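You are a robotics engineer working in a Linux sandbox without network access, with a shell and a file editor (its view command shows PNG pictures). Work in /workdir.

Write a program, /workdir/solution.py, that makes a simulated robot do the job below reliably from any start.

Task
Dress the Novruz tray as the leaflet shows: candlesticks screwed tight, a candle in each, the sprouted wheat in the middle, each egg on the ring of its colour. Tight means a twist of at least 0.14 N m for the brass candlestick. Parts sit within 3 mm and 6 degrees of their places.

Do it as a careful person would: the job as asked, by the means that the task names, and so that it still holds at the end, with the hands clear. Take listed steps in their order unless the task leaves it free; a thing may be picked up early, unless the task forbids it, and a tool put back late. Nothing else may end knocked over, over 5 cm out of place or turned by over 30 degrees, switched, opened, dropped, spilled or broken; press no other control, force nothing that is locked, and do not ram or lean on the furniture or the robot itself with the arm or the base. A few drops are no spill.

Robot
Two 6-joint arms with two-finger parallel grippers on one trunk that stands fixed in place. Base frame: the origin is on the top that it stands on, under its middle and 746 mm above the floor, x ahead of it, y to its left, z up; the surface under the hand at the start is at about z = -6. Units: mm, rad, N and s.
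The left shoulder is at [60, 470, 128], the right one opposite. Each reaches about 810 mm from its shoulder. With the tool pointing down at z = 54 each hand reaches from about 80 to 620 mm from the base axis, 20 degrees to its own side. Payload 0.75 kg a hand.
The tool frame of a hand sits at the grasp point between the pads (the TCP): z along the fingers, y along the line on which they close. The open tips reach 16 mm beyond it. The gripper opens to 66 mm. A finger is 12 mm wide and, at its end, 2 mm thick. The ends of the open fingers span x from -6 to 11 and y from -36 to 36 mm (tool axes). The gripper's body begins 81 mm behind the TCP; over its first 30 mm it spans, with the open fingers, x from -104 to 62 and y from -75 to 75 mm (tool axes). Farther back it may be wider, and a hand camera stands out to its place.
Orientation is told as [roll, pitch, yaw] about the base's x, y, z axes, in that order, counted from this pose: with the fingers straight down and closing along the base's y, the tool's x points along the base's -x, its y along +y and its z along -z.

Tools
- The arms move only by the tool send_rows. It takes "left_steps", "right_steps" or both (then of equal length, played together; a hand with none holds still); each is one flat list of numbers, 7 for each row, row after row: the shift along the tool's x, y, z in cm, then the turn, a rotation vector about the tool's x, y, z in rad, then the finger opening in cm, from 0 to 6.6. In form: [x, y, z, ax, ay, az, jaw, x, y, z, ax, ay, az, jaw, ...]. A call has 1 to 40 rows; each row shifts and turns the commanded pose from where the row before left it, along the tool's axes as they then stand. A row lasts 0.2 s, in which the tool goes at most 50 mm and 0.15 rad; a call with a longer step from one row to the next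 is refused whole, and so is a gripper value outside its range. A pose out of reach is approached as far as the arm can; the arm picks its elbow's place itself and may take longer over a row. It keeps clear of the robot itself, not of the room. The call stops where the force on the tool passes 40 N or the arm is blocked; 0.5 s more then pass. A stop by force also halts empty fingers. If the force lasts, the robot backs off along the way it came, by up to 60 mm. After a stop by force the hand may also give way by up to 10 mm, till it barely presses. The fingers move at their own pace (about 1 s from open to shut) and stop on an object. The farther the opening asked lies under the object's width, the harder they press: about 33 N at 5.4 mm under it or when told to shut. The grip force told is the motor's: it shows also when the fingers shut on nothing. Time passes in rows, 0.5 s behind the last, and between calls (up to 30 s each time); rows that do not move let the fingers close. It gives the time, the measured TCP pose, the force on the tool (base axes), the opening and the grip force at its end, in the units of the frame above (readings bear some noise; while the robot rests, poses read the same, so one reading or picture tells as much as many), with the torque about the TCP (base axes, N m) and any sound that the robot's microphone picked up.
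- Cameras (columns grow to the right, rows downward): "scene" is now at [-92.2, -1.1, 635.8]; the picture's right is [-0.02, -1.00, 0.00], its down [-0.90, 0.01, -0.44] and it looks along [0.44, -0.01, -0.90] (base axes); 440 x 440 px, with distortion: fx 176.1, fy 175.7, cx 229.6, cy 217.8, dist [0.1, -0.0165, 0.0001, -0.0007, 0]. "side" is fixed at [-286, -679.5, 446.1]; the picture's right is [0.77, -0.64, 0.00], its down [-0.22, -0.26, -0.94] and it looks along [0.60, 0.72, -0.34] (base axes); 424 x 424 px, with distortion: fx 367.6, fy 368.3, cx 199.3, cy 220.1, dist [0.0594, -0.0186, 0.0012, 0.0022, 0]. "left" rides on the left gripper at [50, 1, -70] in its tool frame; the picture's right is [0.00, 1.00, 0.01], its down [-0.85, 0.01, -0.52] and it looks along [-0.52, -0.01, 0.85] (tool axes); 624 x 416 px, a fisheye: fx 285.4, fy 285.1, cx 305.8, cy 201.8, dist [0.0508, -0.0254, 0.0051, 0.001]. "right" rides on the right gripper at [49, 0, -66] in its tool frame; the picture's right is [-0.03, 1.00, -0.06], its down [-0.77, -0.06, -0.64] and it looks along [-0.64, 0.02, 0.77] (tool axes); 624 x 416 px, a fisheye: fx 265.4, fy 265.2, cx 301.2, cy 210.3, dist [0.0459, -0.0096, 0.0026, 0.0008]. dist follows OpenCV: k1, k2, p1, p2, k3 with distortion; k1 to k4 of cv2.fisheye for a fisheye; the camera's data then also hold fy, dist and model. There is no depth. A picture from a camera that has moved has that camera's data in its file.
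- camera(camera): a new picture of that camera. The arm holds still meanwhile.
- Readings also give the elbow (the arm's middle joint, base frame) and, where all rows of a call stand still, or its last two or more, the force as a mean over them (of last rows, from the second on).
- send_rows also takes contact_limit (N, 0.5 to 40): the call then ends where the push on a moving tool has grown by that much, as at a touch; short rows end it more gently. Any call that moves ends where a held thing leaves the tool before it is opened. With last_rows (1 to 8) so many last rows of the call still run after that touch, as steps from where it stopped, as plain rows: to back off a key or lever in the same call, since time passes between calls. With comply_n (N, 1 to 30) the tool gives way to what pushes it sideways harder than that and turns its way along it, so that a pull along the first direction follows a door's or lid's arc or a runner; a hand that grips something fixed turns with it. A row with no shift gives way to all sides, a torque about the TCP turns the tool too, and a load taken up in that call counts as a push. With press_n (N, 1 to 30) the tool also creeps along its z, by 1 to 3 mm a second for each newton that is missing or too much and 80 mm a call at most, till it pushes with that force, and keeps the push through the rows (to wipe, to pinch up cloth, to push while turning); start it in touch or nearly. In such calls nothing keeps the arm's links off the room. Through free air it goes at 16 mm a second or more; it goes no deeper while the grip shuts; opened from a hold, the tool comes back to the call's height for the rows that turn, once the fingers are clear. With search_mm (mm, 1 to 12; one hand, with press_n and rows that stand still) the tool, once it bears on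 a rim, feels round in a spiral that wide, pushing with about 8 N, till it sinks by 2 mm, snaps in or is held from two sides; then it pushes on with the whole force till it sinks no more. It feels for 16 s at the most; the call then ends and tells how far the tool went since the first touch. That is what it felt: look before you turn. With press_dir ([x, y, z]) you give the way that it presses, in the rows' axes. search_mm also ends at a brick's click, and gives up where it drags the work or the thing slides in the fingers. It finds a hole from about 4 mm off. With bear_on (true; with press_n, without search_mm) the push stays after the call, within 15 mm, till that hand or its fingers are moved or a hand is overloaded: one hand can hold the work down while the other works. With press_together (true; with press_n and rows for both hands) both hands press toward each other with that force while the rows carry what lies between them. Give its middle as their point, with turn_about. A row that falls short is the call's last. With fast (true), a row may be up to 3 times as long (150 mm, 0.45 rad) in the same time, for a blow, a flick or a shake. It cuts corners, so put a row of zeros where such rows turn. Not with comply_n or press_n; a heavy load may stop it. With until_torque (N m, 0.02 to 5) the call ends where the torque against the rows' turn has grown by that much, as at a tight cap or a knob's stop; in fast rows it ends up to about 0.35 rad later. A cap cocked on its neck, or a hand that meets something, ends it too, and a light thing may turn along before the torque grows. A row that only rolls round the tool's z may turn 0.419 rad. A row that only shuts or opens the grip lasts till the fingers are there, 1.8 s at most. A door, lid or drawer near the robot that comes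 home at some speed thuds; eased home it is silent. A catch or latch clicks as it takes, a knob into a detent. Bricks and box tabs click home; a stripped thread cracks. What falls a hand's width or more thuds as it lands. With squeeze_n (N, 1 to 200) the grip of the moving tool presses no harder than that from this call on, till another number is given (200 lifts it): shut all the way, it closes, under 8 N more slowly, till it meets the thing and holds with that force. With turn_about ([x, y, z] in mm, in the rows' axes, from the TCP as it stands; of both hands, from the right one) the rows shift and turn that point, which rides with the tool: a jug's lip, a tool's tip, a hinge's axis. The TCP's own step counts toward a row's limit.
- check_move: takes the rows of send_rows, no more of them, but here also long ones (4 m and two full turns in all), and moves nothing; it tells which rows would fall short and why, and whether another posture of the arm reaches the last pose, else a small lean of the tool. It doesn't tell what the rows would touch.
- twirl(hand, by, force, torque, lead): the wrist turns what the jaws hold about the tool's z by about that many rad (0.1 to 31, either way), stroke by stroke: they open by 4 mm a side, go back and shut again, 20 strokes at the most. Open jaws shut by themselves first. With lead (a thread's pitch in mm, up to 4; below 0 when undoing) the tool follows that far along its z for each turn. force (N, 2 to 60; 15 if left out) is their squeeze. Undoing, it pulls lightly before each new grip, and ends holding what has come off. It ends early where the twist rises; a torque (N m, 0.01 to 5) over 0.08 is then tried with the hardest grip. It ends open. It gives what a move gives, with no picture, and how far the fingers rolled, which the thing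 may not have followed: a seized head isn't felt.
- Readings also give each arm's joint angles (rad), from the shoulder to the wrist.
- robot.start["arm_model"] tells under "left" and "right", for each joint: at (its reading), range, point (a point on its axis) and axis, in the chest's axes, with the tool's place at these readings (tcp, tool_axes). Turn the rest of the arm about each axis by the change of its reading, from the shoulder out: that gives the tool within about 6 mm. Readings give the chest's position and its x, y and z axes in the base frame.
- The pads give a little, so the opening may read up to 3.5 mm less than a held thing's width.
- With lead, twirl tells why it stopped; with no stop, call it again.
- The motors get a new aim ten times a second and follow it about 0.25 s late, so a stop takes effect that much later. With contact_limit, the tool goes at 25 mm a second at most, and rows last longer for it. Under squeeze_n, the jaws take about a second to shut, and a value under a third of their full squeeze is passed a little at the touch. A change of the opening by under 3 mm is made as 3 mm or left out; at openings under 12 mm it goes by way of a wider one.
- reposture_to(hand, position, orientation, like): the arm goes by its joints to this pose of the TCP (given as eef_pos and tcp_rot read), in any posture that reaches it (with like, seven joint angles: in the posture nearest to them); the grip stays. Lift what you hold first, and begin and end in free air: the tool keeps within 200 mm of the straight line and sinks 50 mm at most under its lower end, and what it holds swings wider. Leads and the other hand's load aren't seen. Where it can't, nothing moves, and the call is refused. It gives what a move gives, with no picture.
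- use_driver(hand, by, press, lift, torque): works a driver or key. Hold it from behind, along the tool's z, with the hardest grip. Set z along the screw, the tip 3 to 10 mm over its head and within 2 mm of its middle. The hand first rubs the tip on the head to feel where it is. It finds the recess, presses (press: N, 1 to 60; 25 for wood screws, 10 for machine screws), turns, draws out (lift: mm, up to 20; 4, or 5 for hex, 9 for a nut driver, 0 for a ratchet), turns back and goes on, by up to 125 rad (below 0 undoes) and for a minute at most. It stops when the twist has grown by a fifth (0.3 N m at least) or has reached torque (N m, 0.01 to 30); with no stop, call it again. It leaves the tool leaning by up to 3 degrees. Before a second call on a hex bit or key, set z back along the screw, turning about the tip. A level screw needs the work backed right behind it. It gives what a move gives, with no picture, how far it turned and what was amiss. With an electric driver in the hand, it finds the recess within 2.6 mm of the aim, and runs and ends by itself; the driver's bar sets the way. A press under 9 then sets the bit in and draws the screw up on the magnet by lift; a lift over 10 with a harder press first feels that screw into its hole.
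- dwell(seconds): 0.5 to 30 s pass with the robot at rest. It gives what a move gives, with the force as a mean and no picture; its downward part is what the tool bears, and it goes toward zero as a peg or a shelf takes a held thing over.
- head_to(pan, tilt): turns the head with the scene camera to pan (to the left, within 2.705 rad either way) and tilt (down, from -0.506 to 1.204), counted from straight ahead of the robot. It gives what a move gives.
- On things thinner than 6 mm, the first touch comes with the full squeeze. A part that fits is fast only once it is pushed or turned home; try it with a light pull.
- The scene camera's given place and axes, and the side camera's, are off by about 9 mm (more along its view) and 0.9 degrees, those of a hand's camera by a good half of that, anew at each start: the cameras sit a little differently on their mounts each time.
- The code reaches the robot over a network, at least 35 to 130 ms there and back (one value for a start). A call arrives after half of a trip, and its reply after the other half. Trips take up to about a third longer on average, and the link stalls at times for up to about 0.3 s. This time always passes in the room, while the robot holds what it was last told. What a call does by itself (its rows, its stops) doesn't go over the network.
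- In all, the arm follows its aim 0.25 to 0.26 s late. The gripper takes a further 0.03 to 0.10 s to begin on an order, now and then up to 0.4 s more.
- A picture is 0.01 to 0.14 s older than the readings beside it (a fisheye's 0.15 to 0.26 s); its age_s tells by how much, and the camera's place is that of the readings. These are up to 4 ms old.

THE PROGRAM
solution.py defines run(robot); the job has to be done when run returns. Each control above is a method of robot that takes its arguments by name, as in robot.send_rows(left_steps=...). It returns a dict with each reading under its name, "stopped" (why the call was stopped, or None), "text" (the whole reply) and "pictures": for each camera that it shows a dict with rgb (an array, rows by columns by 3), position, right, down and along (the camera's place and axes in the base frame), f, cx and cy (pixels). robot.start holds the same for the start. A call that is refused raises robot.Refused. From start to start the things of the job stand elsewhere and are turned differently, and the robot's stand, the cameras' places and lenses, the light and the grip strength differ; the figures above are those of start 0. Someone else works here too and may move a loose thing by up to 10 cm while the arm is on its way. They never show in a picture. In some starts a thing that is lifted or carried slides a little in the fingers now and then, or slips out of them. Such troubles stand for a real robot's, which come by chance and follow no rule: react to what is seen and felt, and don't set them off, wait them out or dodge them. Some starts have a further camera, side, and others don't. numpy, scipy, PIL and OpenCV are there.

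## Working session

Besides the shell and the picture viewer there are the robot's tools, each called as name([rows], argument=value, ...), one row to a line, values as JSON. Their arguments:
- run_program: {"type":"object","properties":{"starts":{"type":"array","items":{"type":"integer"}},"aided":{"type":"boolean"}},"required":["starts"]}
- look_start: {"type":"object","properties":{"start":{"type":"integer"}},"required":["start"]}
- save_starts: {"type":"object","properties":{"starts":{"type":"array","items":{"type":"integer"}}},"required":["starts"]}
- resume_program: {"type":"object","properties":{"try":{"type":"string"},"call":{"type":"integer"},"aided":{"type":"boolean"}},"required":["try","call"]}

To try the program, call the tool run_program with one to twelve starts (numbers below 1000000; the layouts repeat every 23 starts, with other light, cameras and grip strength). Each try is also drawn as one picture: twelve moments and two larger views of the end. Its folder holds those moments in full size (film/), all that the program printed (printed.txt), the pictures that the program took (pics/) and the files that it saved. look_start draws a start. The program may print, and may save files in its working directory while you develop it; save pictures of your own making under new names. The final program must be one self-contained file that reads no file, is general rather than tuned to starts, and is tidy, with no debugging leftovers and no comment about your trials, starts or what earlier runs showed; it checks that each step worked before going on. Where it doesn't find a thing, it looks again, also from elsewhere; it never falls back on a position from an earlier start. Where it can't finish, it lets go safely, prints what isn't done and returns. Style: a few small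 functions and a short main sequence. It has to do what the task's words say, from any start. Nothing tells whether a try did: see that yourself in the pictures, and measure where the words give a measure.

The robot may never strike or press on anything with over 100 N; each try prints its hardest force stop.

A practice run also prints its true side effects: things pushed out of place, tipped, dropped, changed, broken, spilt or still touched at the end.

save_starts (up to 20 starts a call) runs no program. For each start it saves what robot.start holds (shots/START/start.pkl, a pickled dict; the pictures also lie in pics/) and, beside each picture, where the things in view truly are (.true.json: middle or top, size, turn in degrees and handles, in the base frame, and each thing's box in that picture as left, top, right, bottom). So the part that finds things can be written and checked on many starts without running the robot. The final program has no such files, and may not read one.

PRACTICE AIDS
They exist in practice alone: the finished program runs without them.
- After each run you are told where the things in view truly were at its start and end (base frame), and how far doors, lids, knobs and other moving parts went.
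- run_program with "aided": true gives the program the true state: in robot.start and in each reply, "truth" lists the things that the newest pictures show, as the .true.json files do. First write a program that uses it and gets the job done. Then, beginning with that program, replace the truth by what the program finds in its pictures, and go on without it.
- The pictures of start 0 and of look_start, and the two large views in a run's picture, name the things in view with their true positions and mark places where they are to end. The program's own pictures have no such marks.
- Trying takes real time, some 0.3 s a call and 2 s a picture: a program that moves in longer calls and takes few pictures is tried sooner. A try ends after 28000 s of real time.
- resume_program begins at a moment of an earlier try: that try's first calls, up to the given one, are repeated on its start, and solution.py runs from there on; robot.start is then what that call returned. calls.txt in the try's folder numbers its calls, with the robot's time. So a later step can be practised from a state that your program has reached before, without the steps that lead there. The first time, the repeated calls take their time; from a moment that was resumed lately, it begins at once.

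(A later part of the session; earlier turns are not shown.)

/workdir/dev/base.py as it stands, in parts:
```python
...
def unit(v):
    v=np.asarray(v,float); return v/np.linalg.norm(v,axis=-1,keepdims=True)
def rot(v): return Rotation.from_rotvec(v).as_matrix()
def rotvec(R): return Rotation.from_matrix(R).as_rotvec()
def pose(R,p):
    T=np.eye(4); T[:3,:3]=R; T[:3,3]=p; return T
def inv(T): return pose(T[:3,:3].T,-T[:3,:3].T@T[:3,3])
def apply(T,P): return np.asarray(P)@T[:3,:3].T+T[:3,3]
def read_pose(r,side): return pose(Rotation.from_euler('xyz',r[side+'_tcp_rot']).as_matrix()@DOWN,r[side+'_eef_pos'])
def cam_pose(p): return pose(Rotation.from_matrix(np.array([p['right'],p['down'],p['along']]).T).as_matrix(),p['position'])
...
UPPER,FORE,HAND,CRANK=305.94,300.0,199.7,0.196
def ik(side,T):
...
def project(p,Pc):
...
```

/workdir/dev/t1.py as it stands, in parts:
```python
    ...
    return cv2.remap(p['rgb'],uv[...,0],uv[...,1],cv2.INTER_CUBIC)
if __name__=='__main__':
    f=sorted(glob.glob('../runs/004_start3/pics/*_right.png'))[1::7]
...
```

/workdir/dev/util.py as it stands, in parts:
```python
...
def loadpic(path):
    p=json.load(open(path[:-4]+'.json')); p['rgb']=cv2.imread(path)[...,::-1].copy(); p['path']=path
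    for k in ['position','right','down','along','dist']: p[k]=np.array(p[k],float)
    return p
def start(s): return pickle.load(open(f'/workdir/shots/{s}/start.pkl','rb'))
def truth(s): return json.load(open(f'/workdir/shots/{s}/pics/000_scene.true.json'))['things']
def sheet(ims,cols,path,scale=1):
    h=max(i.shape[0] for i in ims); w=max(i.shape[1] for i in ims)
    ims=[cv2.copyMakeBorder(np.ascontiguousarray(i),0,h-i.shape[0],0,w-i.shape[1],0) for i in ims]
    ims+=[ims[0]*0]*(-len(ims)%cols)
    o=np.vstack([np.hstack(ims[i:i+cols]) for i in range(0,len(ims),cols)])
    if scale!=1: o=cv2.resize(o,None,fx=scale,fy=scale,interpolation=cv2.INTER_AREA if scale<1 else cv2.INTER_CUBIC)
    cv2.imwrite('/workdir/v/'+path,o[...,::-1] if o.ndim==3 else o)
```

View /workdir/v/a.png

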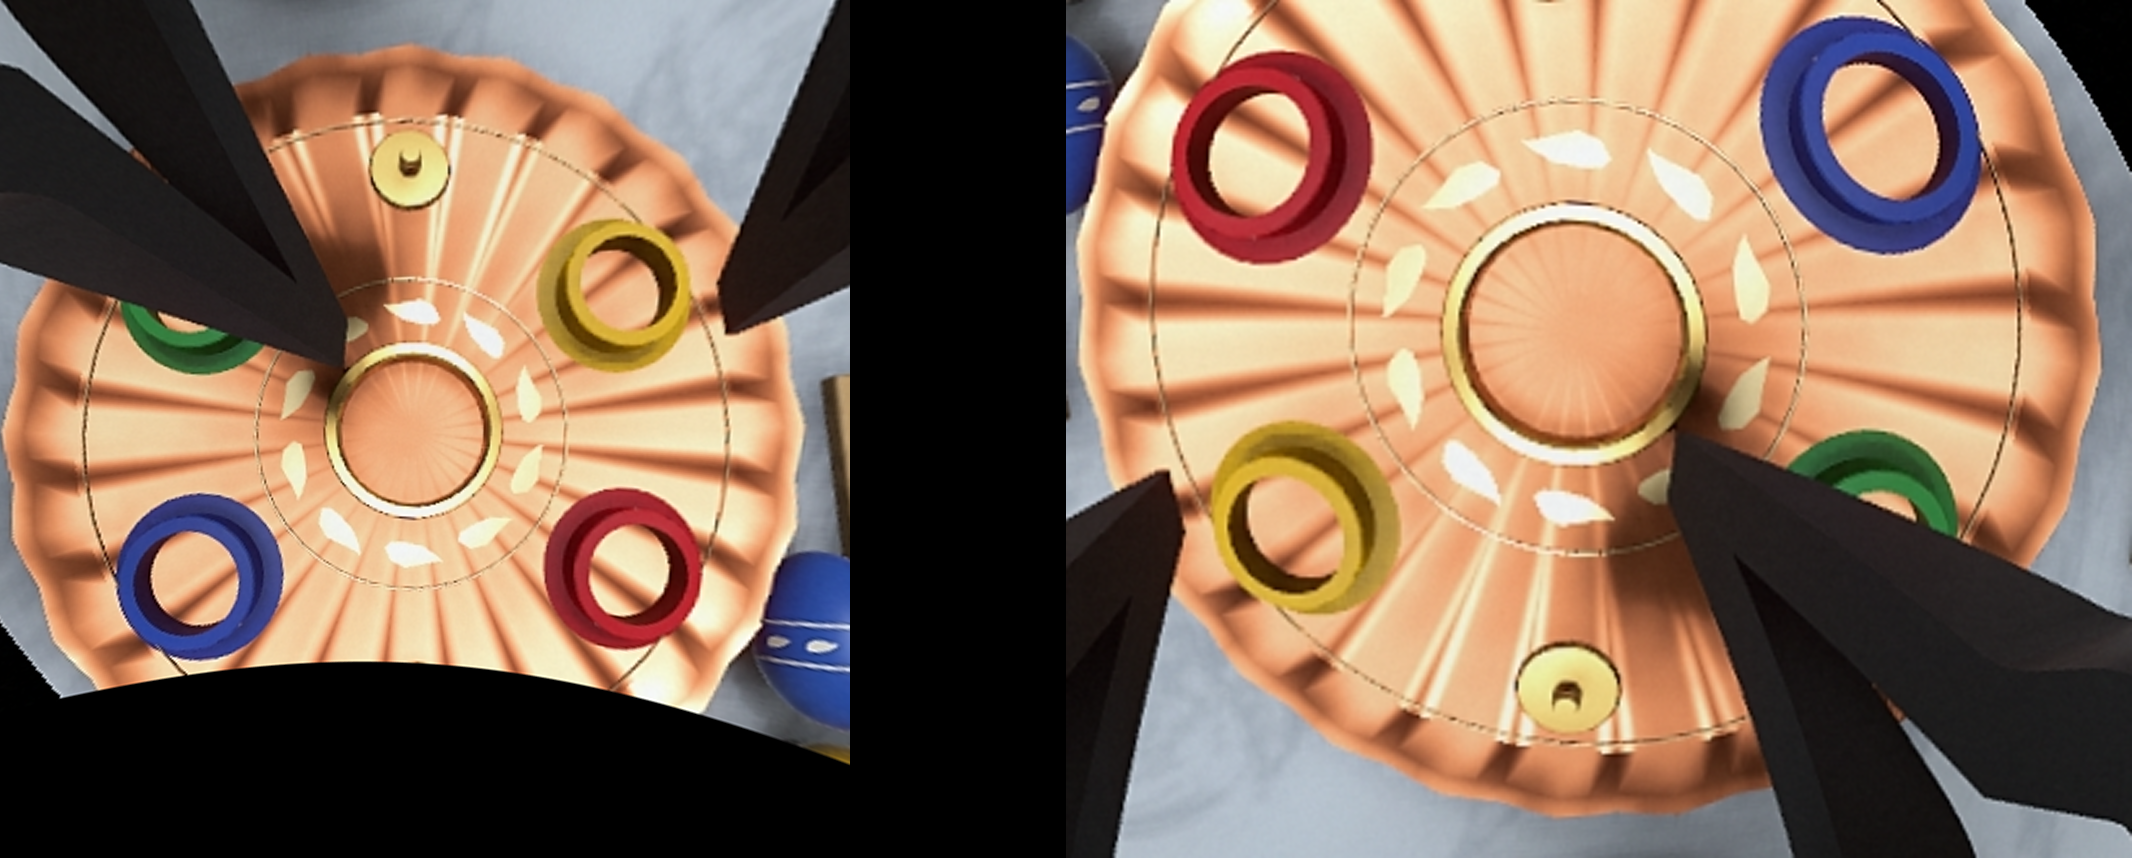

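```bash
cd /workdir/dev; cat > vis.py <<'E'
from base import *
from scipy import ndimage
HUES={'red':(356,13),'yellow':(49,12),'green':(135,40),'blue':(226,22)}
def colour_map(rgb,name,low=0.15,high=0.4):
    hsv=cv2.cvtColor(rgb.astype(np.float32)/255,cv2.COLOR_RGB2HSV)
    hue,width=HUES[name]
    off=(hsv[...,0]-hue+180)%360-180
    return np.exp(-(off/width)**4)*np.clip((hsv[...,1]-low)/(high-low),0,1)*np.clip((hsv[...,2]-0.1)/0.08,0,1)
def top(p,C,img,c,half,z,res=1.0):
    g=np.arange(-half,half,res); gx,gy=np.meshgrid(g,g,indexing='ij')
    P=np.stack([c[0]+gx,c[1]+gy,gx*0+z],-1)
    uv=project(p,apply(inv(C),P)).astype(np.float32)
    return cv2.remap(img,uv[...,0],uv[...,1],cv2.INTER_LINEAR),P
RINGS={'green':55,'blue':125,'red':235,'yellow':305}
def find_tray(p,C,c,z,scales,yaws,half=220,res=3.0):
    g=np.arange(-14,15)*res; r=np.hypot(*np.meshgrid(g,g))
    on=((r>17)&(r<29)).astype(np.float32); off=((r<11)|((r>34)&(r<42))).astype(np.float32)
    k=on/on.sum()-off/off.sum()
    resp={}
    for n in RINGS:
        m,P=top(p,C,colour_map(p['rgb'],n),c,half,z+8,res); resp[n]=cv2.filter2D(m,-1,k)
    best=(-9,)
    for s in scales:
        for y in yaws:
            t=0
            for n,a in RINGS.items():
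                d=np.round(94*s/res*np.array([np.cos(y+np.radians(a)),np.sin(y+np.radians(a))])).astype(int)
                t=t+np.roll(resp[n],-d,(0,1))
            i=np.unravel_index(t.argmax(),t.shape)
            if t[i]>best[0]: best=(t[i],P[i][:2],y,s)
    return best
class Lathe:
    def __init__(s,profile,creases=(),at=(0,0,0),n=48,limb=True):
        pr=np.array(profile,float); s.at=np.array(at,float); s.profile=pr
        s.z0=pr[:,1].min()-1
        g=np.zeros((int((pr[:,1].max()-s.z0+2)*5),int((pr[:,0].max()+2)*5)),np.uint8)
        cv2.fillPoly(g,[np.round((pr-[0,s.z0])*5).astype(np.int32)],1)
        s.solid=cv2.erode(g,np.ones((3,3),np.uint8))>0
    def inside(s,P):
        P=P-s.at
        i=np.clip(((P[...,2]-s.z0)*5+0.5).astype(int),0,s.solid.shape[0]-1); j=np.minimum((np.hypot(P[...,0],P[...,1])*5+0.5).astype(int),s.solid.shape[1]-1)
        return s.solid[i,j]
def edge_search(F,uv,nrm,reach,valid=None):
    step=0.5; t=np.arange(-reach-1.5,reach+1.51,step)
    tan=nrm[:,::-1]*[1,-1]
    prof=0
    for o in (-1.2,0,1.2):
        g=(uv[:,None]+o*tan[:,None]+t[:,None]*nrm[:,None]).astype(np.float32)
        prof=prof+cv2.remap(F,g[...,0],g[...,1],cv2.INTER_CUBIC,borderMode=cv2.BORDER_REPLICATE)/3
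    gr=np.linalg.norm((prof[:,2:]-prof[:,:-2]).reshape(len(uv),len(t)-2,-1),axis=-1); t=t[1:-1]
    peak=(gr[:,1:-1]>=gr[:,:-2])&(gr[:,1:-1]>gr[:,2:])
    sc=peak*np.sqrt(gr[:,1:-1])*np.exp(-0.5*(t[1:-1]/reach)**2*1.5)
    i=sc.argmax(1)+1; a=np.arange(len(uv))
    l,m,r=gr[a,i-1],gr[a,i],gr[a,i+1]
    off=t[i]+step*np.clip(0.5*(l-r)/np.minimum(l-2*m+r,-1e-9),-.5,.5)
    return off,m*peak.any(1)
E
cat > cal1.py <<'E'
from vis import *; from util import *
import sys
# shape: ringR, ringAng, flangeR, flangeZ, wallOut, wallIn, topZ, floorZ, studR, discR, discZ, cOut, cIn, cZ, l1,l2
names='ringR ringA flR flZ wo wi topZ floorZ studR discR discZ cO cI cZ l1 l2 l2z pinR pinZ'.split()
sh0=np.array([94,55,30,3.5,21,17,16,3,99,15,5,33,28,9,58,120,4,3,12.])
def circles(sh):
    d=dict(zip(names,sh)); out=[]; solids=[]
    for a in (d['ringA'],180-d['ringA'],180+d['ringA'],-d['ringA']):
        c=d['ringR']*np.array([np.cos(np.radians(a)),np.sin(np.radians(a))])
        out+=[(c,d['flR'],d['flZ'],0,48),(c,d['wo'],d['topZ'],1,32),(c,d['wi'],d['topZ'],1,32),(c,d['wi'],d['floorZ'],1,32),(c,d['wo'],d['flZ'],2,32)]
        solids.append(([(d['wi'],d['flZ']),(d['wo'],d['flZ']),(d['wo'],d['topZ']),(d['wi'],d['topZ'])],c))
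    for sg in (1,-1):
        c=np.array([sg*d['studR'],0]); out+=[(c,d['discR'],d['discZ'],0,32),(c,d['pinR'],d['pinZ'],2,12)]
    c=np.zeros(2); out+=[(c,d['cO'],d['cZ'],1,48),(c,d['cI'],d['cZ'],1,48)]
    P=[];Tn=[];L=[]
    for c,r,z,l,n in out:
        a=np.arange(n)*2*np.pi/n
        P.append(np.c_[c[0]+r*np.cos(a),c[1]+r*np.sin(a),a*0+z]); Tn.append(np.c_[-np.sin(a),np.cos(a),a*0]); L+= [l]*n
    return np.vstack(P),np.vstack(Tn),np.array(L),solids
def fingers(p):
    v=cv2.GaussianBlur(p['rgb'],(0,0),1).astype(int)
    m=((v.max(-1)<85)&(v.max(-1)-v.min(-1)<22)).astype(np.uint8)
    m=cv2.morphologyEx(m,cv2.MORPH_OPEN,np.ones((5,5)))
    m[0]=m[-1]=1; m[:,0]=m[:,-1]=1
    return cv2.distanceTransform(1-m,cv2.DIST_L2,3)
def match(p,T,sh,reach,level):
    P,Tn,L,solids=circles(sh); cam=inv(T)[:3,3]
    ray=P[:,None]+unit(cam-P)[:,None]*np.arange(0.7,30,0.7)[:,None]
    vis=L<=level
    for pr,c in solids: vis&=~Lathe(pr,at=(*c,0)).inside(ray).any(1)
    uv=project(p,apply(T,P)); t=unit(project(p,apply(T,P+0.1*Tn))-uv); n=t[:,::-1]*[1,-1]
    if 'free' not in p: p['free']=fingers(p); p['F']=cv2.GaussianBlur(cv2.cvtColor(p['rgb'].astype(np.float32)/255,cv2.COLOR_RGB2Lab),(0,0),0.6)
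    vis&=p['free'][np.clip(uv[:,1],0,415).astype(int),np.clip(uv[:,0],0,623).astype(int)]>reach+2
    idx=np.where(vis)[0]
    off,g=edge_search(p['F']*np.float32([0.35 if level==0 else 0.8,1,1]),uv[idx],n[idx],reach)
    k=g>2.0; idx=idx[k]
    return idx,uv[idx]+off[k,None]*n[idx],n[idx]
def dpose(x): return pose(rot(x[:3]*0.01),x[3:6])
def refine(p,T,sh,sched):
    P=circles(sh)[0]
    for reach,level in sched:
        idx,tg,n=match(p,T,sh,reach,level)
        f=lambda x:((project(p,apply(T@dpose(x),P[idx]))-tg)*n).sum(1)
        r=least_squares(f,np.zeros(6),loss='cauchy',f_scale=reach/5,max_nfev=8); T=T@dpose(r.x)
    return T,(idx,tg,n),np.mean(abs(r.fun)<0.5)
def draw(p,T,sh,m):
    im=cv2.resize(p['rgb'],None,fx=3,fy=3,interpolation=cv2.INTER_CUBIC)
    for u in project(p,apply(T,circles(sh)[0][m[0]])): cv2.circle(im,tuple(np.round((u*3+1)*16).astype(int)),20,(0,255,255),-1,cv2.LINE_AA,4)
    return im
if __name__=='__main__':
    data=[]
    for s in range(4):
        tr=truth(s)[0]; sc=tr['size'][0]/270; z=tr['foot_top_z'][0]
        for f in sorted(glob.glob(f'../runs/004_start{s}/pics/*t.png')):
            p=loadpic(f); C=cam_pose(p)
            b=find_tray(p,C,tr['centre'],z,sc*np.array([.94,.97,1,1.03,1.06]),np.radians(tr['yaw']+np.arange(-10,11,2)))
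            T=inv(C)@pose(rot(Z*b[2]),[*b[1],z]); T[:3,3]/=b[3]
            T,m,q=refine(p,T,sh0,[(8,0),(5,0),(3,0),(3,1),(2,1)])
            data.append([s,p,T,m,q]); del p['F'],p['free']
    print(np.round([d[4] for d in data],2))
    sh=sh0.copy()
    for it in range(4):
        good=[d for d in data if d[4]>0.25]
        H=np.eye(len(sh))*0.01; g=0
        H[7,7]=1e9
        P0=circles(sh)[0]; Ps=[circles(sh+0.01*e)[0] for e in np.eye(len(sh))]
        for s,p,T,(idx,tg,n),q in good:
            f=lambda T,P:((project(p,apply(T,P[idx]))-tg)*n).sum(1)
            r=f(T,P0); w=1/np.sqrt(1+(r/(0.8 if it<2 else 0.4))**2)
            A=np.array([(f(T@dpose(0.01*e),P0)-r)/0.01 for e in np.eye(6)]).T*w[:,None]
            B=np.array([(f(T,P)-r)/0.01 for P in Ps]).T*w[:,None]
            B=B-A@np.linalg.lstsq(A,B,rcond=None)[0]; H+=B.T@B; g=g+B.T@(r*w)
        sh-=1.3*np.linalg.solve(H,g)
        for d in data:
            d[2:]=refine(d[1],d[2],sh,([(8,0),(5,0),(3,0),(3,1)] if d[4]<0.45 else [])+[(2,1),(1.5,2)]); del d[1]['F'],d[1]['free']
        print(dict(zip(names,sh.round(2).tolist())),np.mean([d[4] for d in data]))
    print(np.round([d[4] for d in data],2))
    pickle.dump((sh,[(s,p['path'],T,q) for s,p,T,m,q in data]),open('cal1.pkl','wb'))
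    sheet([draw(d[1],d[2],sh,d[3])[:900,400:1700] for d in [data[-22],data[-3]]],2,'a.png',0.75)
E
time python3 cal1.py
```

```text
[0.46 0.44 0.4  0.42 0.42 0.42 0.44 0.42 0.4  0.4  0.39 0.39 0.34 0.43
 0.41 0.36 0.35 0.38 0.38 0.36 0.42 0.39 0.38 0.35 0.4  0.46 0.37 0.4
 0.43 0.34 0.35 0.42 0.36 0.42 0.37 0.4  0.42 0.43 0.47 0.46 0.38 0.38
 0.43 0.47 0.45 0.42 0.44 0.48 0.41 0.4  0.41 0.35 0.45 0.34 0.4  0.43
 0.39 0.38 0.41 0.39 0.44 0.39 0.44 0.45 0.43 0.47 0.41 0.42 0.44 0.4
 0.41 0.4  0.37 0.43 0.44 0.37 0.41 0.45 0.41 0.41 0.43 0.4  0.41 0.49
 0.35 0.43 0.36 0.38 0.4  0.44 0.34 0.44 0.4  0.33 0.36 0.37 0.36 0.38
 0.4  0.4  0.34 0.36 0.4  0.35 0.45 0.4  0.38 0.34 0.36 0.41 0.38 0.37
 0.4  0.39 0.37 0.38 0.36 0.37 0.47 0.42 0.4  0.32 0.46 0.43 0.38 0.38
 0.39 0.44 0.31 0.35 0.35 0.38 0.36 0.39 0.41 0.42 0.36 0.33 0.38 0.4
 0.36 0.4  0.41 0.45 0.44 0.38 0.44 0.41 0.42 0.43 0.43 0.54 0.42 0.42
 0.41 0.39 0.44 0.42 0.35 0.38 0.38 0.31 0.41 0.4  0.39 0.39 0.38 0.46
 0.42 0.35 0.38 0.37 0.38 0.35 0.4  0.39 0.33 0.41 0.41 0.39 0.4  0.36
 0.39 0.44 0.41 0.44 0.38 0.43]
{'ringR': 93.88, 'ringA': 55.21, 'flR': 29.91, 'flZ': 2.9, 'wo': 21.5, 'wi': 17.15, 'topZ': 15.28, 'floorZ': 3.0, 'studR': 99.31, 'discR': 15.03, 'discZ': 4.3, 'cO': 32.64, 'cI': 27.89, 'cZ': 8.71, 'l1': 58.0, 'l2': 120.0, 'l2z': 4.0, 'pinR': 3.0, 'pinZ': 12.0} 0.45396076069003855
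{'ringR': 93.73, 'ringA': 55.42, 'flR': 29.88, 'flZ': 2.59, 'wo': 21.9, 'wi': 17.21, 'topZ': 14.83, 'floorZ': 3.0, 'studR': 99.37, 'discR': 15.04, 'discZ': 4.1, 'cO': 32.35, 'cI': 27.71, 'cZ': 8.91, 'l1': 58.0, 'l2': 120.0, 'l2z': 4.0, 'pinR': 3.07, 'pinZ': 11.72} 0.5059986566939956
{'ringR': 93.72, 'ringA': 55.7, 'flR': 29.93, 'flZ': 2.55, 'wo': 22.23, 'wi': 17.27, 'topZ': 14.64, 'floorZ': 3.0, 'studR': 99.39, 'discR': 15.07, 'discZ': 4.16, 'cO': 32.14, 'cI': 27.54, 'cZ': 9.51, 'l1': 58.0, 'l2': 120.0, 'l2z': 4.0, 'pinR': 3.13, 'pinZ': 11.78} 0.5656437298216777
{'ringR': 93.77, 'ringA': 56.04, 'flR': 30.02, 'flZ': 2.52, 'wo': 22.47, 'wi': 17.35, 'topZ': 14.53, 'floorZ': 3.0, 'studR': 99.38, 'discR': 15.15, 'discZ': 4.3, 'cO': 31.82, 'cI': 27.35, 'cZ': 10.39, 'l1': 58.0, 'l2': 120.0, 'l2z': 4.0, 'pinR': 3.16, 'pinZ': 11.86} 0.6895941528908033
[0.73 0.76 0.69 0.72 0.77 0.77 0.75 0.76 0.76 0.66 0.68 0.72 0.56 0.68
 0.65 0.65 0.65 0.68 0.63 0.68 0.74 0.74 0.67 0.62 0.73 0.74 0.59 0.63
 0.67 0.72 0.67 0.65 0.57 0.69 0.67 0.67 0.76 0.69 0.73 0.77 0.69 0.77
 0.75 0.74 0.79 0.75 0.76 0.76 0.76 0.78 0.77 0.68 0.77 0.58 0.67 0.72
 0.61 0.65 0.68 0.66 0.67 0.75 0.66 0.77 0.7  0.74 0.65 0.75 0.73 0.76
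 0.72 0.67 0.76 0.67 0.67 0.61 0.74 0.81 0.69 0.75 0.74 0.65 0.71 0.65
 0.66 0.67 0.68 0.6  0.62 0.69 0.62 0.68 0.67 0.67 0.73 0.67 0.63 0.65
 0.76 0.68 0.62 0.67 0.68 0.63 0.7  0.63 0.61 0.68 0.6  0.6  0.68 0.75
 0.63 0.69 0.76 0.75 0.65 0.77 0.7  0.77 0.75 0.65 0.71 0.7  0.77 0.68
 0.69 0.72 0.6  0.64 0.73 0.6  0.62 0.64 0.73 0.69 0.66 0.71 0.75 0.75
 0.72 0.7  0.71 0.76 0.61 0.65 0.7  0.7  0.68 0.69 0.76 0.78 0.67 0.65
 0.71 0.74 0.71 0.75 0.65 0.7  0.72 0.58 0.66 0.67 0.65 0.68 0.62 0.59
 0.6  0.68 0.62 0.59 0.65 0.69 0.67 0.72 0.71 0.67 0.7  0.68 0.7  0.6
 0.65 0.67 0.71 0.7  0.65 0.64]
real	1m10.019s
user	1m12.311s
sys	0m0.648s
```

View /workdir/v/a.png

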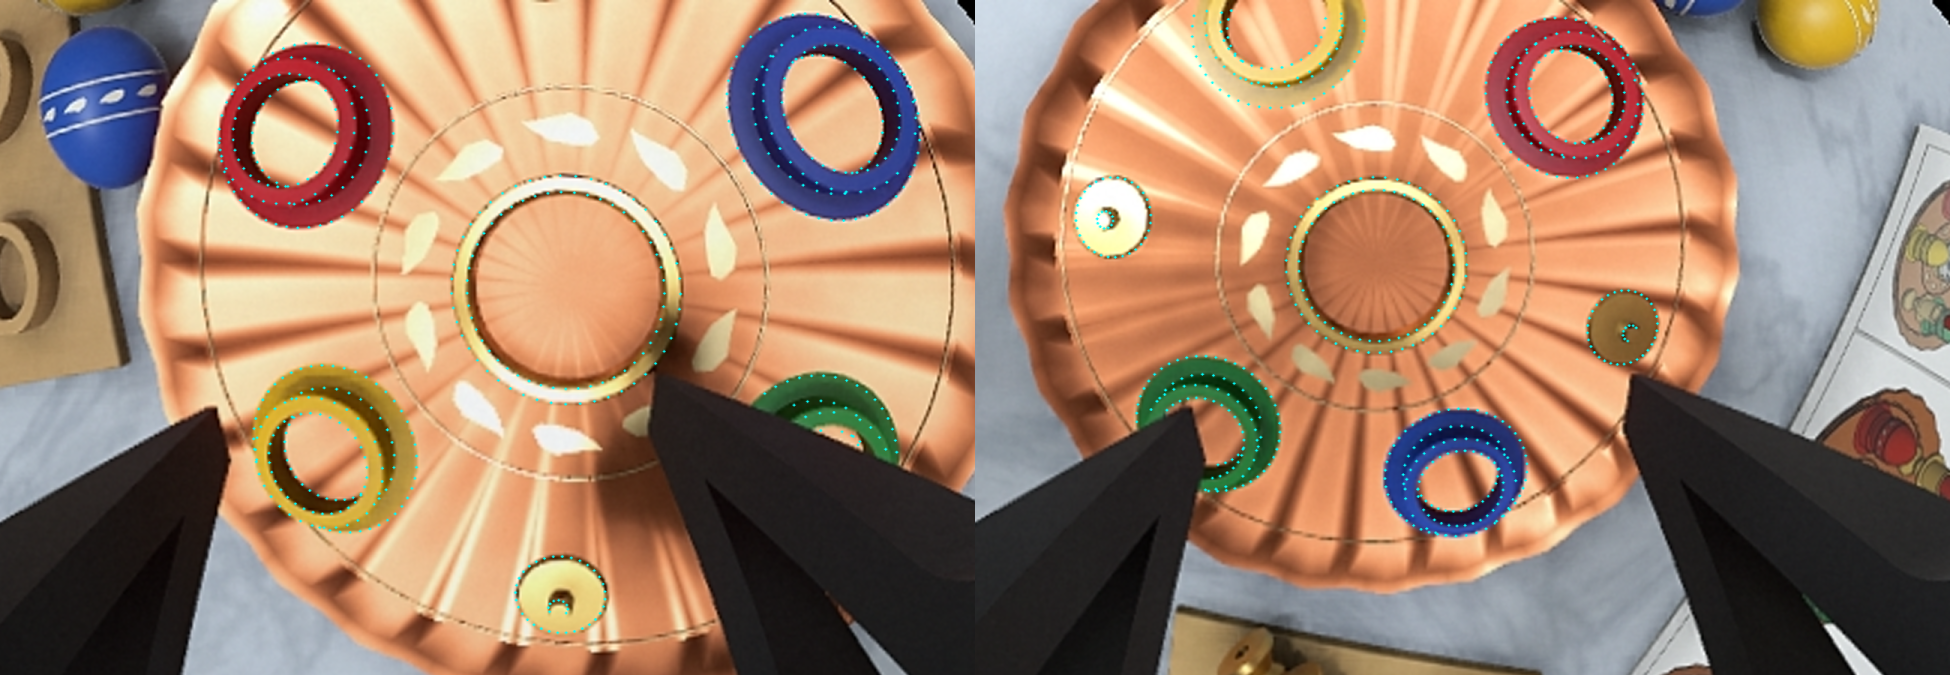

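```bash
cd /workdir/dev; sed -i 's/^sh0=.*/sh0=np.array([93.8,56.1,30,2.6,22.5,17.4,14.5,3,99.4,15.1,4.3,31.8,27.3,10.5,58,120,4,3.1,12.])/; s/for it in range(4)/for it in range(7)/; /print(np.round(\[d\[4\]/d; s/0.8 if it<2/0.8 if it<1/' cal1.py; python3 cal1.py | tail -2
cat > cal2.py <<'E'
from vis import *; from util import *
np.set_printoptions(precision=2,suppress=True,linewidth=170)
sh,data=pickle.load(open('cal1.pkl','rb'))
def chain(side,q):
    s=1 if side=='right' else -1
    R=rot(Z*s*q[0]); p=np.array([60,-470*s,127.9]); ax=[Z*s,R[:,1]]; pts=[p,p]
    R=R@rot(Y*(q[1]+CRANK)); p=p+UPPER*R[:,2]; ax.append(R[:,1]); pts.append(p)
    R=R@rot(Y*(q[3]-CRANK)); p=p+FORE*R[:,2]; ax.append(s*R[:,2]); pts.append(p)
    R=R@rot(Z*s*q[4]); ax.append(R[:,1]); pts.append(p)
    R=R@rot(Y*q[5])@rot(Z*s*q[6]); ax.append(s*R[:,2]); pts.append(p)
    return pose(R,p+HAND*R[:,2]),np.array(ax),np.array(pts)
def sets():
  for s in range(4):
    st=start(s); tr=truth(s)[0]; sc=tr['size'][0]/270
    W=pose(rot(Z*np.radians(tr['yaw'])),[*tr['centre'][:2],tr['foot_top_z'][0]])
    for side in ['right','left']:
        mount=inv(read_pose(st,side))@cam_pose(st['pictures'][side])
        D=[]
        for s_,path,T,q in data:
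            if s_!=s or side not in path or q<0.6: continue
            p=json.load(open(path[:-4]+'.json')); H=cam_pose(p)@inv(mount)
            T=T.copy(); T[:3,3]*=sc
            D.append((H,ik(side,H),T))
        if len(D)>5: yield s,side,W,mount,D
if __name__=='__main__':
  for s,side,W,mount,D in sets():
    print(s,side)
    for H,q,T in D[::(3 if s==0 else 9)]:
        Ht=W@inv(T)@inv(mount); E=inv(H)@Ht
        print(q[[0,1,3,4,5,6]],'tool',np.degrees(rotvec(E[:3,:3])),E[:3,3],'base',np.degrees(rotvec(Ht[:3,:3]@H[:3,:3].T)),Ht[:3,3]-H[:3,3])
E
python3 cal2.py
```

```text
{'ringR': 93.88, 'ringA': 56.31, 'flR': 30.08, 'flZ': 2.53, 'wo': 22.71, 'wi': 17.41, 'topZ': 14.45, 'floorZ': 3.0, 'studR': 99.4, 'discR': 15.4, 'discZ': 4.49, 'cO': 31.13, 'cI': 27.38, 'cZ': 12.04, 'l1': 58.0, 'l2': 120.0, 'l2z': 4.0, 'pinR': 2.97, 'pinZ': 11.83} 0.8156438005139178
{'ringR': 93.83, 'ringA': 56.31, 'flR': 30.06, 'flZ': 2.53, 'wo': 22.7, 'wi': 17.4, 'topZ': 14.45, 'floorZ': 3.0, 'studR': 99.38, 'discR': 15.41, 'discZ': 4.46, 'cO': 31.11, 'cI': 27.37, 'cZ': 12.07, 'l1': 58.0, 'l2': 120.0, 'l2z': 4.0, 'pinR': 2.92, 'pinZ': 11.72} 0.8165450947432776
0 right
[1.05 0.18 1.42 0.   1.57 1.04] tool [-0.23 -1.45  1.67] [ 6.27  3.84 -3.87] base [ 0.22 -1.48 -1.64] [-6.25  3.86  3.89]
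[ 0.99 -0.03  1.64  0.04  1.36 -1.25] tool [1.36 0.62 1.5 ] [ 4.61  8.64 -6.02] base [ 0.45 -1.21 -1.69] [-4.27 -9.77  4.3 ]
[ 1.44  0.24  1.36 -0.38  1.38  1.26] tool [-0.78 -1.34  1.61] [ 6.99 10.27 -8.55] base [ 1.62 -0.97 -1.21] [-11.82   7.63   5.41]
[0.79 0.57 0.86 0.4  1.72 1.58] tool [-0.71 -1.26  1.9 ] [ 5.33  7.46 -2.42] base [-0.9  -0.89 -2.02] [2.   8.23 4.26]
[ 1.14  0.19  1.74 -0.12  0.79 -2.56] tool [0.27 1.18 0.97] [ 3.1   1.07 -2.3 ] base [ 1.16 -0.45 -0.93] [ 2.43 -0.05  3.19]
[ 1.15  0.39  1.44 -0.22  0.97 -1.88] tool [0.99 0.98 1.16] [ 2.    0.89 -2.01] base [ 1.31 -0.72 -1.02] [ 1.32 -1.44  2.23]
[ 1.18  0.53  1.13 -0.25  1.47 -1.3 ] tool [1.62 0.53 1.67] [ 1.29  3.68 -2.93] base [ 1.34 -1.5  -1.28] [-1.81 -3.5   2.86]
[ 1.01  0.56  1.03 -0.06  1.66 -0.14] tool [ 1.33 -0.96  1.83] [ 3.09  5.5  -1.63] base [ 0.32 -1.81 -1.62] [-6.26 -0.36  1.74]
[ 1.11  0.26  1.41 -0.05  1.44  1.23] tool [-0.46 -1.32  1.54] [ 6.42  5.85 -3.33] base [ 0.39 -1.34 -1.55] [-5.87  6.51  3.11]
[ 1.16  0.84  0.76 -0.19  1.85  1.59] tool [-0.94 -1.03  2.04] [ 7.28  8.17 -0.41] base [ 0.46 -1.98 -1.41] [-2.9   9.97 -3.5 ]
[ 1.2   0.37  1.47 -0.1   1.18  2.43] tool [-1.23  0.18  1.35] [ 8.36  3.09 -1.44] base [ 0.81 -0.96 -1.34] [-0.49  8.76  2.13]
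[0.9  0.11 1.94 0.4  0.63 2.62] tool [-0.58  0.69  0.87] [ 2.25  4.04 -1.13] base [ 0.52 -0.26 -1.11] [ 4.43 -0.36  1.7 ]
[0.93 0.63 0.78 0.15 1.71 2.87] tool [-1.13  0.75  1.88] [ 6.24  5.39 -3.04] base [ 0.12 -1.12 -2.02] [7.48 3.76 2.66]
1 right
[1.09 0.53 0.77 0.   1.86 1.08] tool [-1.78  2.42 -0.29] [ 2.85 -4.15 -8.27] base [1.76 2.45 0.23] [-2.71 -4.03  8.38]
[ 1.34  0.25  1.35 -0.12  1.43  1.45] tool [-0.28  2.78  1.32] [ 7.79 -6.1  -5.13] base [ 0.72  2.83 -1.02] [-8.97 -5.63  3.48]
[ 1.24  0.51  1.29 -0.09  1.21 -1.57] tool [ 0.12 -3.34  2.31] [-0.92  6.76 -1.41] base [ 1.37  3.36 -1.83] [-3.02 -6.26  0.42]
[1.   0.81 0.74 0.25 1.63 0.67] tool [-3.44  1.15  0.7 ] [-0.63 -3.78 -7.33] base [ 2.65  2.32 -1.11] [ 3.45 -4.05  6.33]
[1.13 0.43 1.23 0.08 1.15 2.7 ] tool [2.19 1.24 2.36] [-4.18  0.94 -7.15] base [ 1.43  2.81 -1.41] [ 0.38 -6.35  5.38]
2 right
[0.91 0.28 1.19 0.   1.7  0.9 ] tool [ 1.63 -4.04  1.33] [  5.63   4.63 -10.01] base [-1.62 -4.07 -1.22] [-5.49  4.78 10.02]
[ 1.33  0.03  1.65 -0.08  1.19  2.8 ] tool [-3.62 -0.71 -0.43] [14.26 -0.75 -9.15] base [-0.28 -3.67 -0.51] [-3.86 11.48 11.87]
[ 1.36  0.66  0.97 -0.49  1.68 -1.34] tool [1.72 3.27 1.17] [  1.81  -3.47 -13.37] base [ 0.4  -3.86 -0.05] [-2.7   5.75 12.4 ]
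[ 1.23  0.49  1.14 -0.21  1.44  1.42] tool [-0.79 -4.28  0.36] [10.22 10.99 -8.51] base [ 0.12 -4.35 -0.31] [-9.84 12.64  6.4 ]
[0.95 0.5  1.   0.15 1.62 2.87] tool [-4.2  -0.52  1.09] [11.13  4.15 -5.99] base [-2.02 -3.66 -1.27] [8.26 8.47 6.09]
2 left
[ 0.92  0.36  1.15 -0.    1.65  0.91] tool [-0.13  2.54 -0.64] [  1.47  14.5  -13.48] base [0.16 2.52 0.69] [-1.18 14.25 13.78]
[0.82 0.27 1.3  0.38 1.27 2.79] tool [-2.47 -1.18 -1.25] [  2.84  -1.85 -17.86] base [ 0.02  3.01 -0.14] [ 4.01  6.57 16.47]
[ 1.48  0.73  1.01 -0.74  1.51 -1.14] tool [ 2.5  -1.4  -1.31] [ 9.64 -4.91 -3.3 ] base [0.29 2.02 2.4 ] [2.42 7.58 8.04]
[ 1.35  0.55  1.03 -0.21  1.5   0.93] tool [-0.21  2.21 -1.14] [  8.45  10.24 -10.35] base [0.84 1.94 1.33] [-5.57 12.96  9.19]
[ 1.29  0.46  1.14 -0.08  1.41  2.3 ] tool [-2.64  0.07 -1.23] [ -1.23   6.64 -11.92] base [1.24 2.38 1.13] [-6.24  5.89 10.68]
3 right
[0.92 0.36 1.14 0.   1.66 0.91] tool [-2.88  1.4   1.18] [10.27 -4.17 -1.36] base [ 2.85  1.41 -1.24] [-10.21  -4.26   1.57]
[1.26 0.34 1.19 0.15 1.41 2.63] tool [2.03 2.41 1.94] [12.55 -8.6  -2.95] base [ 1.83  2.84 -1.5 ] [-10.44   9.64   6.19]
[ 0.91  0.45  1.21  0.3   1.42 -1.33] tool [ 0.65 -3.3   1.9 ] [ 9.42 -3.3  -2.35] base [ 2.66  1.88 -2.08] [ 8.36 -5.9  -0.62]
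[ 1.31  0.31  1.31 -0.06  1.49  1.44] tool [-1.33  2.59  1.71] [18.05 -3.7  -0.25] base [ 1.74  2.43 -1.57] [-18.34  -1.49  -1.02]
[1.16 0.25 1.5  0.07 1.05 2.73] tool [1.76 2.   2.9 ] [10.04 -4.62 -2.36] base [ 2.23  2.57 -1.99] [-4.72  8.8   5.29]
```

```bash
cd /workdir/dev; cat > cal3.py <<'E'
from cal2 import *
J=[0,1,3,4,5,6]
def torques(side,q):
    T,ax,pts=chain(side,q)
    ms=[(0.8,(pts[1]+pts[2])/2,1),(0.75,(pts[2]+pts[3])/2,2),(0.8,pts[3]+90*T[:3,2]-10*T[:3,0],5)]
    return np.array([sum(m*9.81*np.cross(c-pts[j],-Z)@ax[j]/1000 for m,c,l in ms if l>=j) for j in range(6)])
def model(side,H,q,x):
    T0,ax,pts=chain(side,q); tau=torques(side,q)
    dq=x['off']+x['sag']*tau+x['gain']*(q[J]-[1,.4,1.2,0,1.5,0])+x['sin']*np.sin(q[J])+x['cos']*np.cos(q[J])+x['play']*np.tanh(tau/0.05)
    q2=q.copy(); q2[J]+=np.radians(dq)
    d=lambda v:pose(rot(np.radians(v[:3])),v[3:])
    B=pose(np.eye(3),pts[0]-[0,0,128])
    return B@d(x['base'])@inv(B)@chain(side,q2)[0]@inv(T0)@H,d(x['cam'])
PR={'off':[3]*6,'cam':[1,1,1,5,5,5],'sag':[1e-3,1,1,3,3,1e-3],'gain':[2]*6,'sin':[1]*6,'cos':[1]*6,'play':[1e-3,1e-3,1e-3,1,1,1],'base':[1,1,1,5,5,5]}
def fit(side,W,mount,D,use):
    def unp(v):
        x={k:np.zeros(6) for k in PR}
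        for i,k in enumerate(use): x[k]=v[6*i:6*i+6]*PR[k]
        return x
    def f(v):
        x=unp(v); r=[]
        W2=W@pose(rot(Z*v[-4]*0.005),v[-3:]*0.4)
        for H,q,T in D:
            Ht,dc=model(side,H,q,x); E=inv(W2)@Ht@mount@dc@T
            r+=[np.degrees(rotvec(E[:3,:3]))/0.15,E[:3,3]/0.5]
        return np.r_[np.concatenate(r),v]
    r=least_squares(f,np.zeros(6*len(use)+4),max_nfev=6); e=r.fun[:6*len(D)].reshape(-1,6)*[.15,.15,.15,.5,.5,.5]
    return unp(r.x),e
if __name__=='__main__':
  for s,side,W,mount,D in sets():
    print(s,side)
    for use in (['off','cam'],['off','cam','sag'],['off','cam','play'],['off','cam','gain'],['off','cam','sag','play'],['off','cam','sag','play','base'],list(PR)):
        x,e=fit(side,W,mount,D,use); print('  ',use,e.std(0))
        if len(use)==4:
            for k in use: print('        ',k,x[k])
E
python3 cal3.py
```

```text
0 right
   ['off', 'cam'] [0.08 0.08 0.07 1.6  1.39 1.87]
   ['off', 'cam', 'sag'] [0.09 0.1  0.06 1.61 1.42 1.79]
   ['off', 'cam', 'play'] [0.08 0.09 0.06 1.59 1.38 1.88]
   ['off', 'cam', 'gain'] [0.1  0.17 0.18 0.7  0.53 0.5 ]
   ['off', 'cam', 'sag', 'play'] [0.09 0.09 0.06 1.59 1.42 1.79]
         off [ 0.59  0.26  1.95 -1.06 -1.11  2.06]
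         cam [-0.03 -0.14 -0.03  4.96 -1.22 -7.36]
         sag [-0.   -0.   -0.6   0.02  0.04 -0.  ]
         play [-0.   -0.    0.    0.05  0.1  -0.02]
   ['off', 'cam', 'sag', 'play', 'base'] [0.09 0.1  0.04 1.54 1.41 1.72]
   ['off', 'cam', 'sag', 'gain', 'sin', 'cos', 'play', 'base'] [0.09 0.14 0.16 0.42 0.45 0.27]
1 right
   ['off', 'cam'] [0.11 0.12 0.08 1.31 1.83 2.11]
   ['off', 'cam', 'sag'] [0.17 0.16 0.1  1.28 1.89 1.96]
   ['off', 'cam', 'play'] [0.14 0.14 0.09 1.3  1.75 2.14]
   ['off', 'cam', 'gain'] [0.14 0.18 0.19 0.67 0.77 0.94]
   ['off', 'cam', 'sag', 'play'] [0.18 0.16 0.11 1.27 1.86 1.94]
         off [-1.47 -0.99  2.95  3.82 -0.79 -1.15]
         cam [-0.47  0.05 -0.1   0.06  2.9  -5.81]
         sag [-0.    0.08 -0.58 -0.46  0.93  0.  ]
         play [-0.   -0.    0.    0.2   0.08  0.07]
   ['off', 'cam', 'sag', 'play', 'base'] [0.12 0.12 0.09 1.57 1.26 1.63]
   ['off', 'cam', 'sag', 'gain', 'sin', 'cos', 'play', 'base'] [0.08 0.12 0.13 0.35 0.34 0.21]
2 right
   ['off', 'cam'] [0.09 0.1  0.09 1.38 1.69 1.81]
   ['off', 'cam', 'sag'] [0.1  0.12 0.09 1.4  1.71 1.7 ]
   ['off', 'cam', 'play'] [0.09 0.11 0.09 1.38 1.68 1.81]
   ['off', 'cam', 'gain'] [0.15 0.13 0.19 0.48 0.82 0.65]
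   ['off', 'cam', 'sag', 'play'] [0.1  0.12 0.09 1.4  1.71 1.7 ]
         off [ 1.52  0.84  1.98 -3.71 -1.5   1.41]
         cam [ -0.37   0.18   0.24   3.08   0.21 -15.37]
         sag [-0.   -0.03 -0.58  0.14  0.31  0.  ]
         play [-0.    0.    0.   -0.    0.01 -0.  ]
   ['off', 'cam', 'sag', 'play', 'base'] [0.11 0.11 0.05 1.44 1.61 1.52]
   ['off', 'cam', 'sag', 'gain', 'sin', 'cos', 'play', 'base'] [0.13 0.12 0.17 0.46 0.46 0.24]
2 left
   ['off', 'cam'] [0.1  0.1  0.05 1.8  1.32 1.61]
   ['off', 'cam', 'sag'] [0.12 0.1  0.05 1.76 1.35 1.63]
   ['off', 'cam', 'play'] [0.1  0.1  0.06 1.75 1.32 1.63]
   ['off', 'cam', 'gain'] [0.1  0.18 0.16 0.96 0.53 0.55]
   ['off', 'cam', 'sag', 'play'] [0.12 0.11 0.06 1.73 1.33 1.61]
         off [-1.17  0.15 -2.3   1.99  2.03  0.47]
         cam [ -0.35   0.14  -0.14   3.73   2.88 -13.76]
         sag [-0.    0.05  0.43  0.61  0.3  -0.  ]
         play [-0.    0.   -0.   -0.06 -0.14 -0.21]
   ['off', 'cam', 'sag', 'play', 'base'] [0.09 0.09 0.04 1.68 1.21 1.62]
   ['off', 'cam', 'sag', 'gain', 'sin', 'cos', 'play', 'base'] [0.09 0.16 0.16 0.54 0.44 0.34]
3 right
   ['off', 'cam'] [0.09 0.1  0.08 1.52 1.67 1.8 ]
   ['off', 'cam', 'sag'] [0.09 0.12 0.08 1.61 1.74 1.6 ]
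   ['off', 'cam', 'play'] [0.08 0.08 0.09 1.5  1.65 1.8 ]
   ['off', 'cam', 'gain'] [0.16 0.13 0.22 0.55 0.45 0.6 ]
   ['off', 'cam', 'sag', 'play'] [0.1  0.12 0.08 1.58 1.71 1.6 ]
         off [-0.61 -0.56  3.37  3.05 -1.79  0.59]
         cam [-0.04 -0.12  0.07 -2.73 -6.23 -8.57]
         sag [ 0.    0.06 -0.74  0.21  1.51 -0.  ]
         play [-0.    0.    0.   -0.01 -0.16 -0.2 ]
   ['off', 'cam', 'sag', 'play', 'base'] [0.1  0.12 0.04 1.22 1.89 1.32]
   ['off', 'cam', 'sag', 'gain', 'sin', 'cos', 'play', 'base'] [0.11 0.11 0.15 0.33 0.38 0.23]
```

```bash
cd /workdir/dev; python3 - <<'E'
s=open('cal3.py').read()
s=s.replace("E=inv(W2)@Ht@mount@dc@T","E=inv(W2)@Ht@mount@dc@pose(T[:3,:3],T[:3,3]*(1+0.1*v[-5]))").replace("len(use)+4","len(use)+5").replace("return unp(r.x),e","return dict(unp(r.x),sc=1+0.1*r.x[-5]),e").replace("print('  ',use,e.std(0))","print('  ',use,e.std(0),round(x['sc'],4))").replace("['off','cam','play'],['off','cam','gain'],","").replace(",['off','cam','sag','play','base']","")
open('cal3.py','w').write(s)
E
python3 cal3.py
```

```text
0 right
   ['off', 'cam'] [0.08 0.08 0.09 0.43 0.29 0.23] 0.9598
   ['off', 'cam', 'sag'] [0.09 0.11 0.07 0.34 0.25 0.21] 0.9593
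   ['off', 'cam', 'sag', 'play'] [0.09 0.11 0.07 0.34 0.25 0.21] 0.9593
         off [ 0.64 -0.17  0.21 -1.07 -1.19  2.07]
         cam [-0.06 -0.15 -0.07  5.26 -5.13  2.88]
         sag [-0.    0.01  0.03  0.43  0.36 -0.  ]
         play [ 0.    0.    0.   -0.    0.02  0.05]
   ['off', 'cam', 'sag', 'gain', 'sin', 'cos', 'play', 'base'] [0.07 0.07 0.03 0.17 0.13 0.16] 0.9604
1 right
   ['off', 'cam'] [0.13 0.13 0.12 0.68 0.69 0.65] 0.9591
   ['off', 'cam', 'sag'] [0.16 0.14 0.11 0.67 0.64 0.66] 0.9593
   ['off', 'cam', 'sag', 'play'] [0.16 0.14 0.12 0.67 0.62 0.65] 0.9594
         off [-1.52 -0.7   0.82  3.83 -0.97 -1.26]
         cam [-0.44  0.04 -0.13  0.09  0.43  2.2 ]
         sag [ 0.    0.03  0.13 -0.04  0.17  0.  ]
         play [ 0.    0.    0.    0.07  0.   -0.16]
   ['off', 'cam', 'sag', 'gain', 'sin', 'cos', 'play', 'base'] [0.06 0.07 0.04 0.14 0.18 0.18] 0.9665
2 right
   ['off', 'cam'] [0.09 0.1  0.1  0.35 0.49 0.53] 0.9595
   ['off', 'cam', 'sag'] [0.09 0.13 0.09 0.38 0.43 0.49] 0.9591
   ['off', 'cam', 'sag', 'play'] [0.1  0.13 0.09 0.38 0.4  0.5 ] 0.9589
         off [ 1.59  0.53  0.06 -3.7  -1.56  1.46]
         cam [-0.38  0.19  0.22  3.04 -3.27 -5.23]
         sag [ 0.   -0.01  0.06  0.29 -0.27  0.  ]
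         play [-0.    0.    0.   -0.01  0.08  0.06]
   ['off', 'cam', 'sag', 'gain', 'sin', 'cos', 'play', 'base'] [0.07 0.08 0.03 0.13 0.17 0.18] 0.9602
2 left
   ['off', 'cam'] [0.1  0.11 0.1  0.51 0.34 0.44] 0.9601
   ['off', 'cam', 'sag'] [0.12 0.13 0.08 0.43 0.34 0.41] 0.9594
   ['off', 'cam', 'sag', 'play'] [0.12 0.13 0.08 0.42 0.34 0.41] 0.9594
         off [-1.13  0.36 -1.19  1.98  1.86  0.46]
         cam [-0.35  0.11 -0.14  3.4  -0.5  -3.87]
         sag [ 0.   -0.02  0.22  0.33  0.01  0.  ]
         play [-0.    0.   -0.   -0.01  0.01 -0.17]
   ['off', 'cam', 'sag', 'gain', 'sin', 'cos', 'play', 'base'] [0.09 0.09 0.03 0.13 0.14 0.23] 0.959
3 right
   ['off', 'cam'] [0.09 0.1  0.1  0.48 0.36 0.35] 0.9607
   ['off', 'cam', 'sag'] [0.1  0.13 0.09 0.5  0.33 0.37] 0.9609
   ['off', 'cam', 'sag', 'play'] [0.1  0.13 0.09 0.5  0.33 0.38] 0.9608
         off [-0.62 -0.59  0.59  3.02 -1.85  0.59]
         cam [-0.04 -0.12  0.07 -2.4  -8.88  0.55]
         sag [ 0.    0.04  0.13  0.33  0.18 -0.  ]
         play [-0.   -0.    0.   -0.01  0.01 -0.15]
   ['off', 'cam', 'sag', 'gain', 'sin', 'cos', 'play', 'base'] [0.05 0.08 0.03 0.15 0.13 0.15] 0.9634
```

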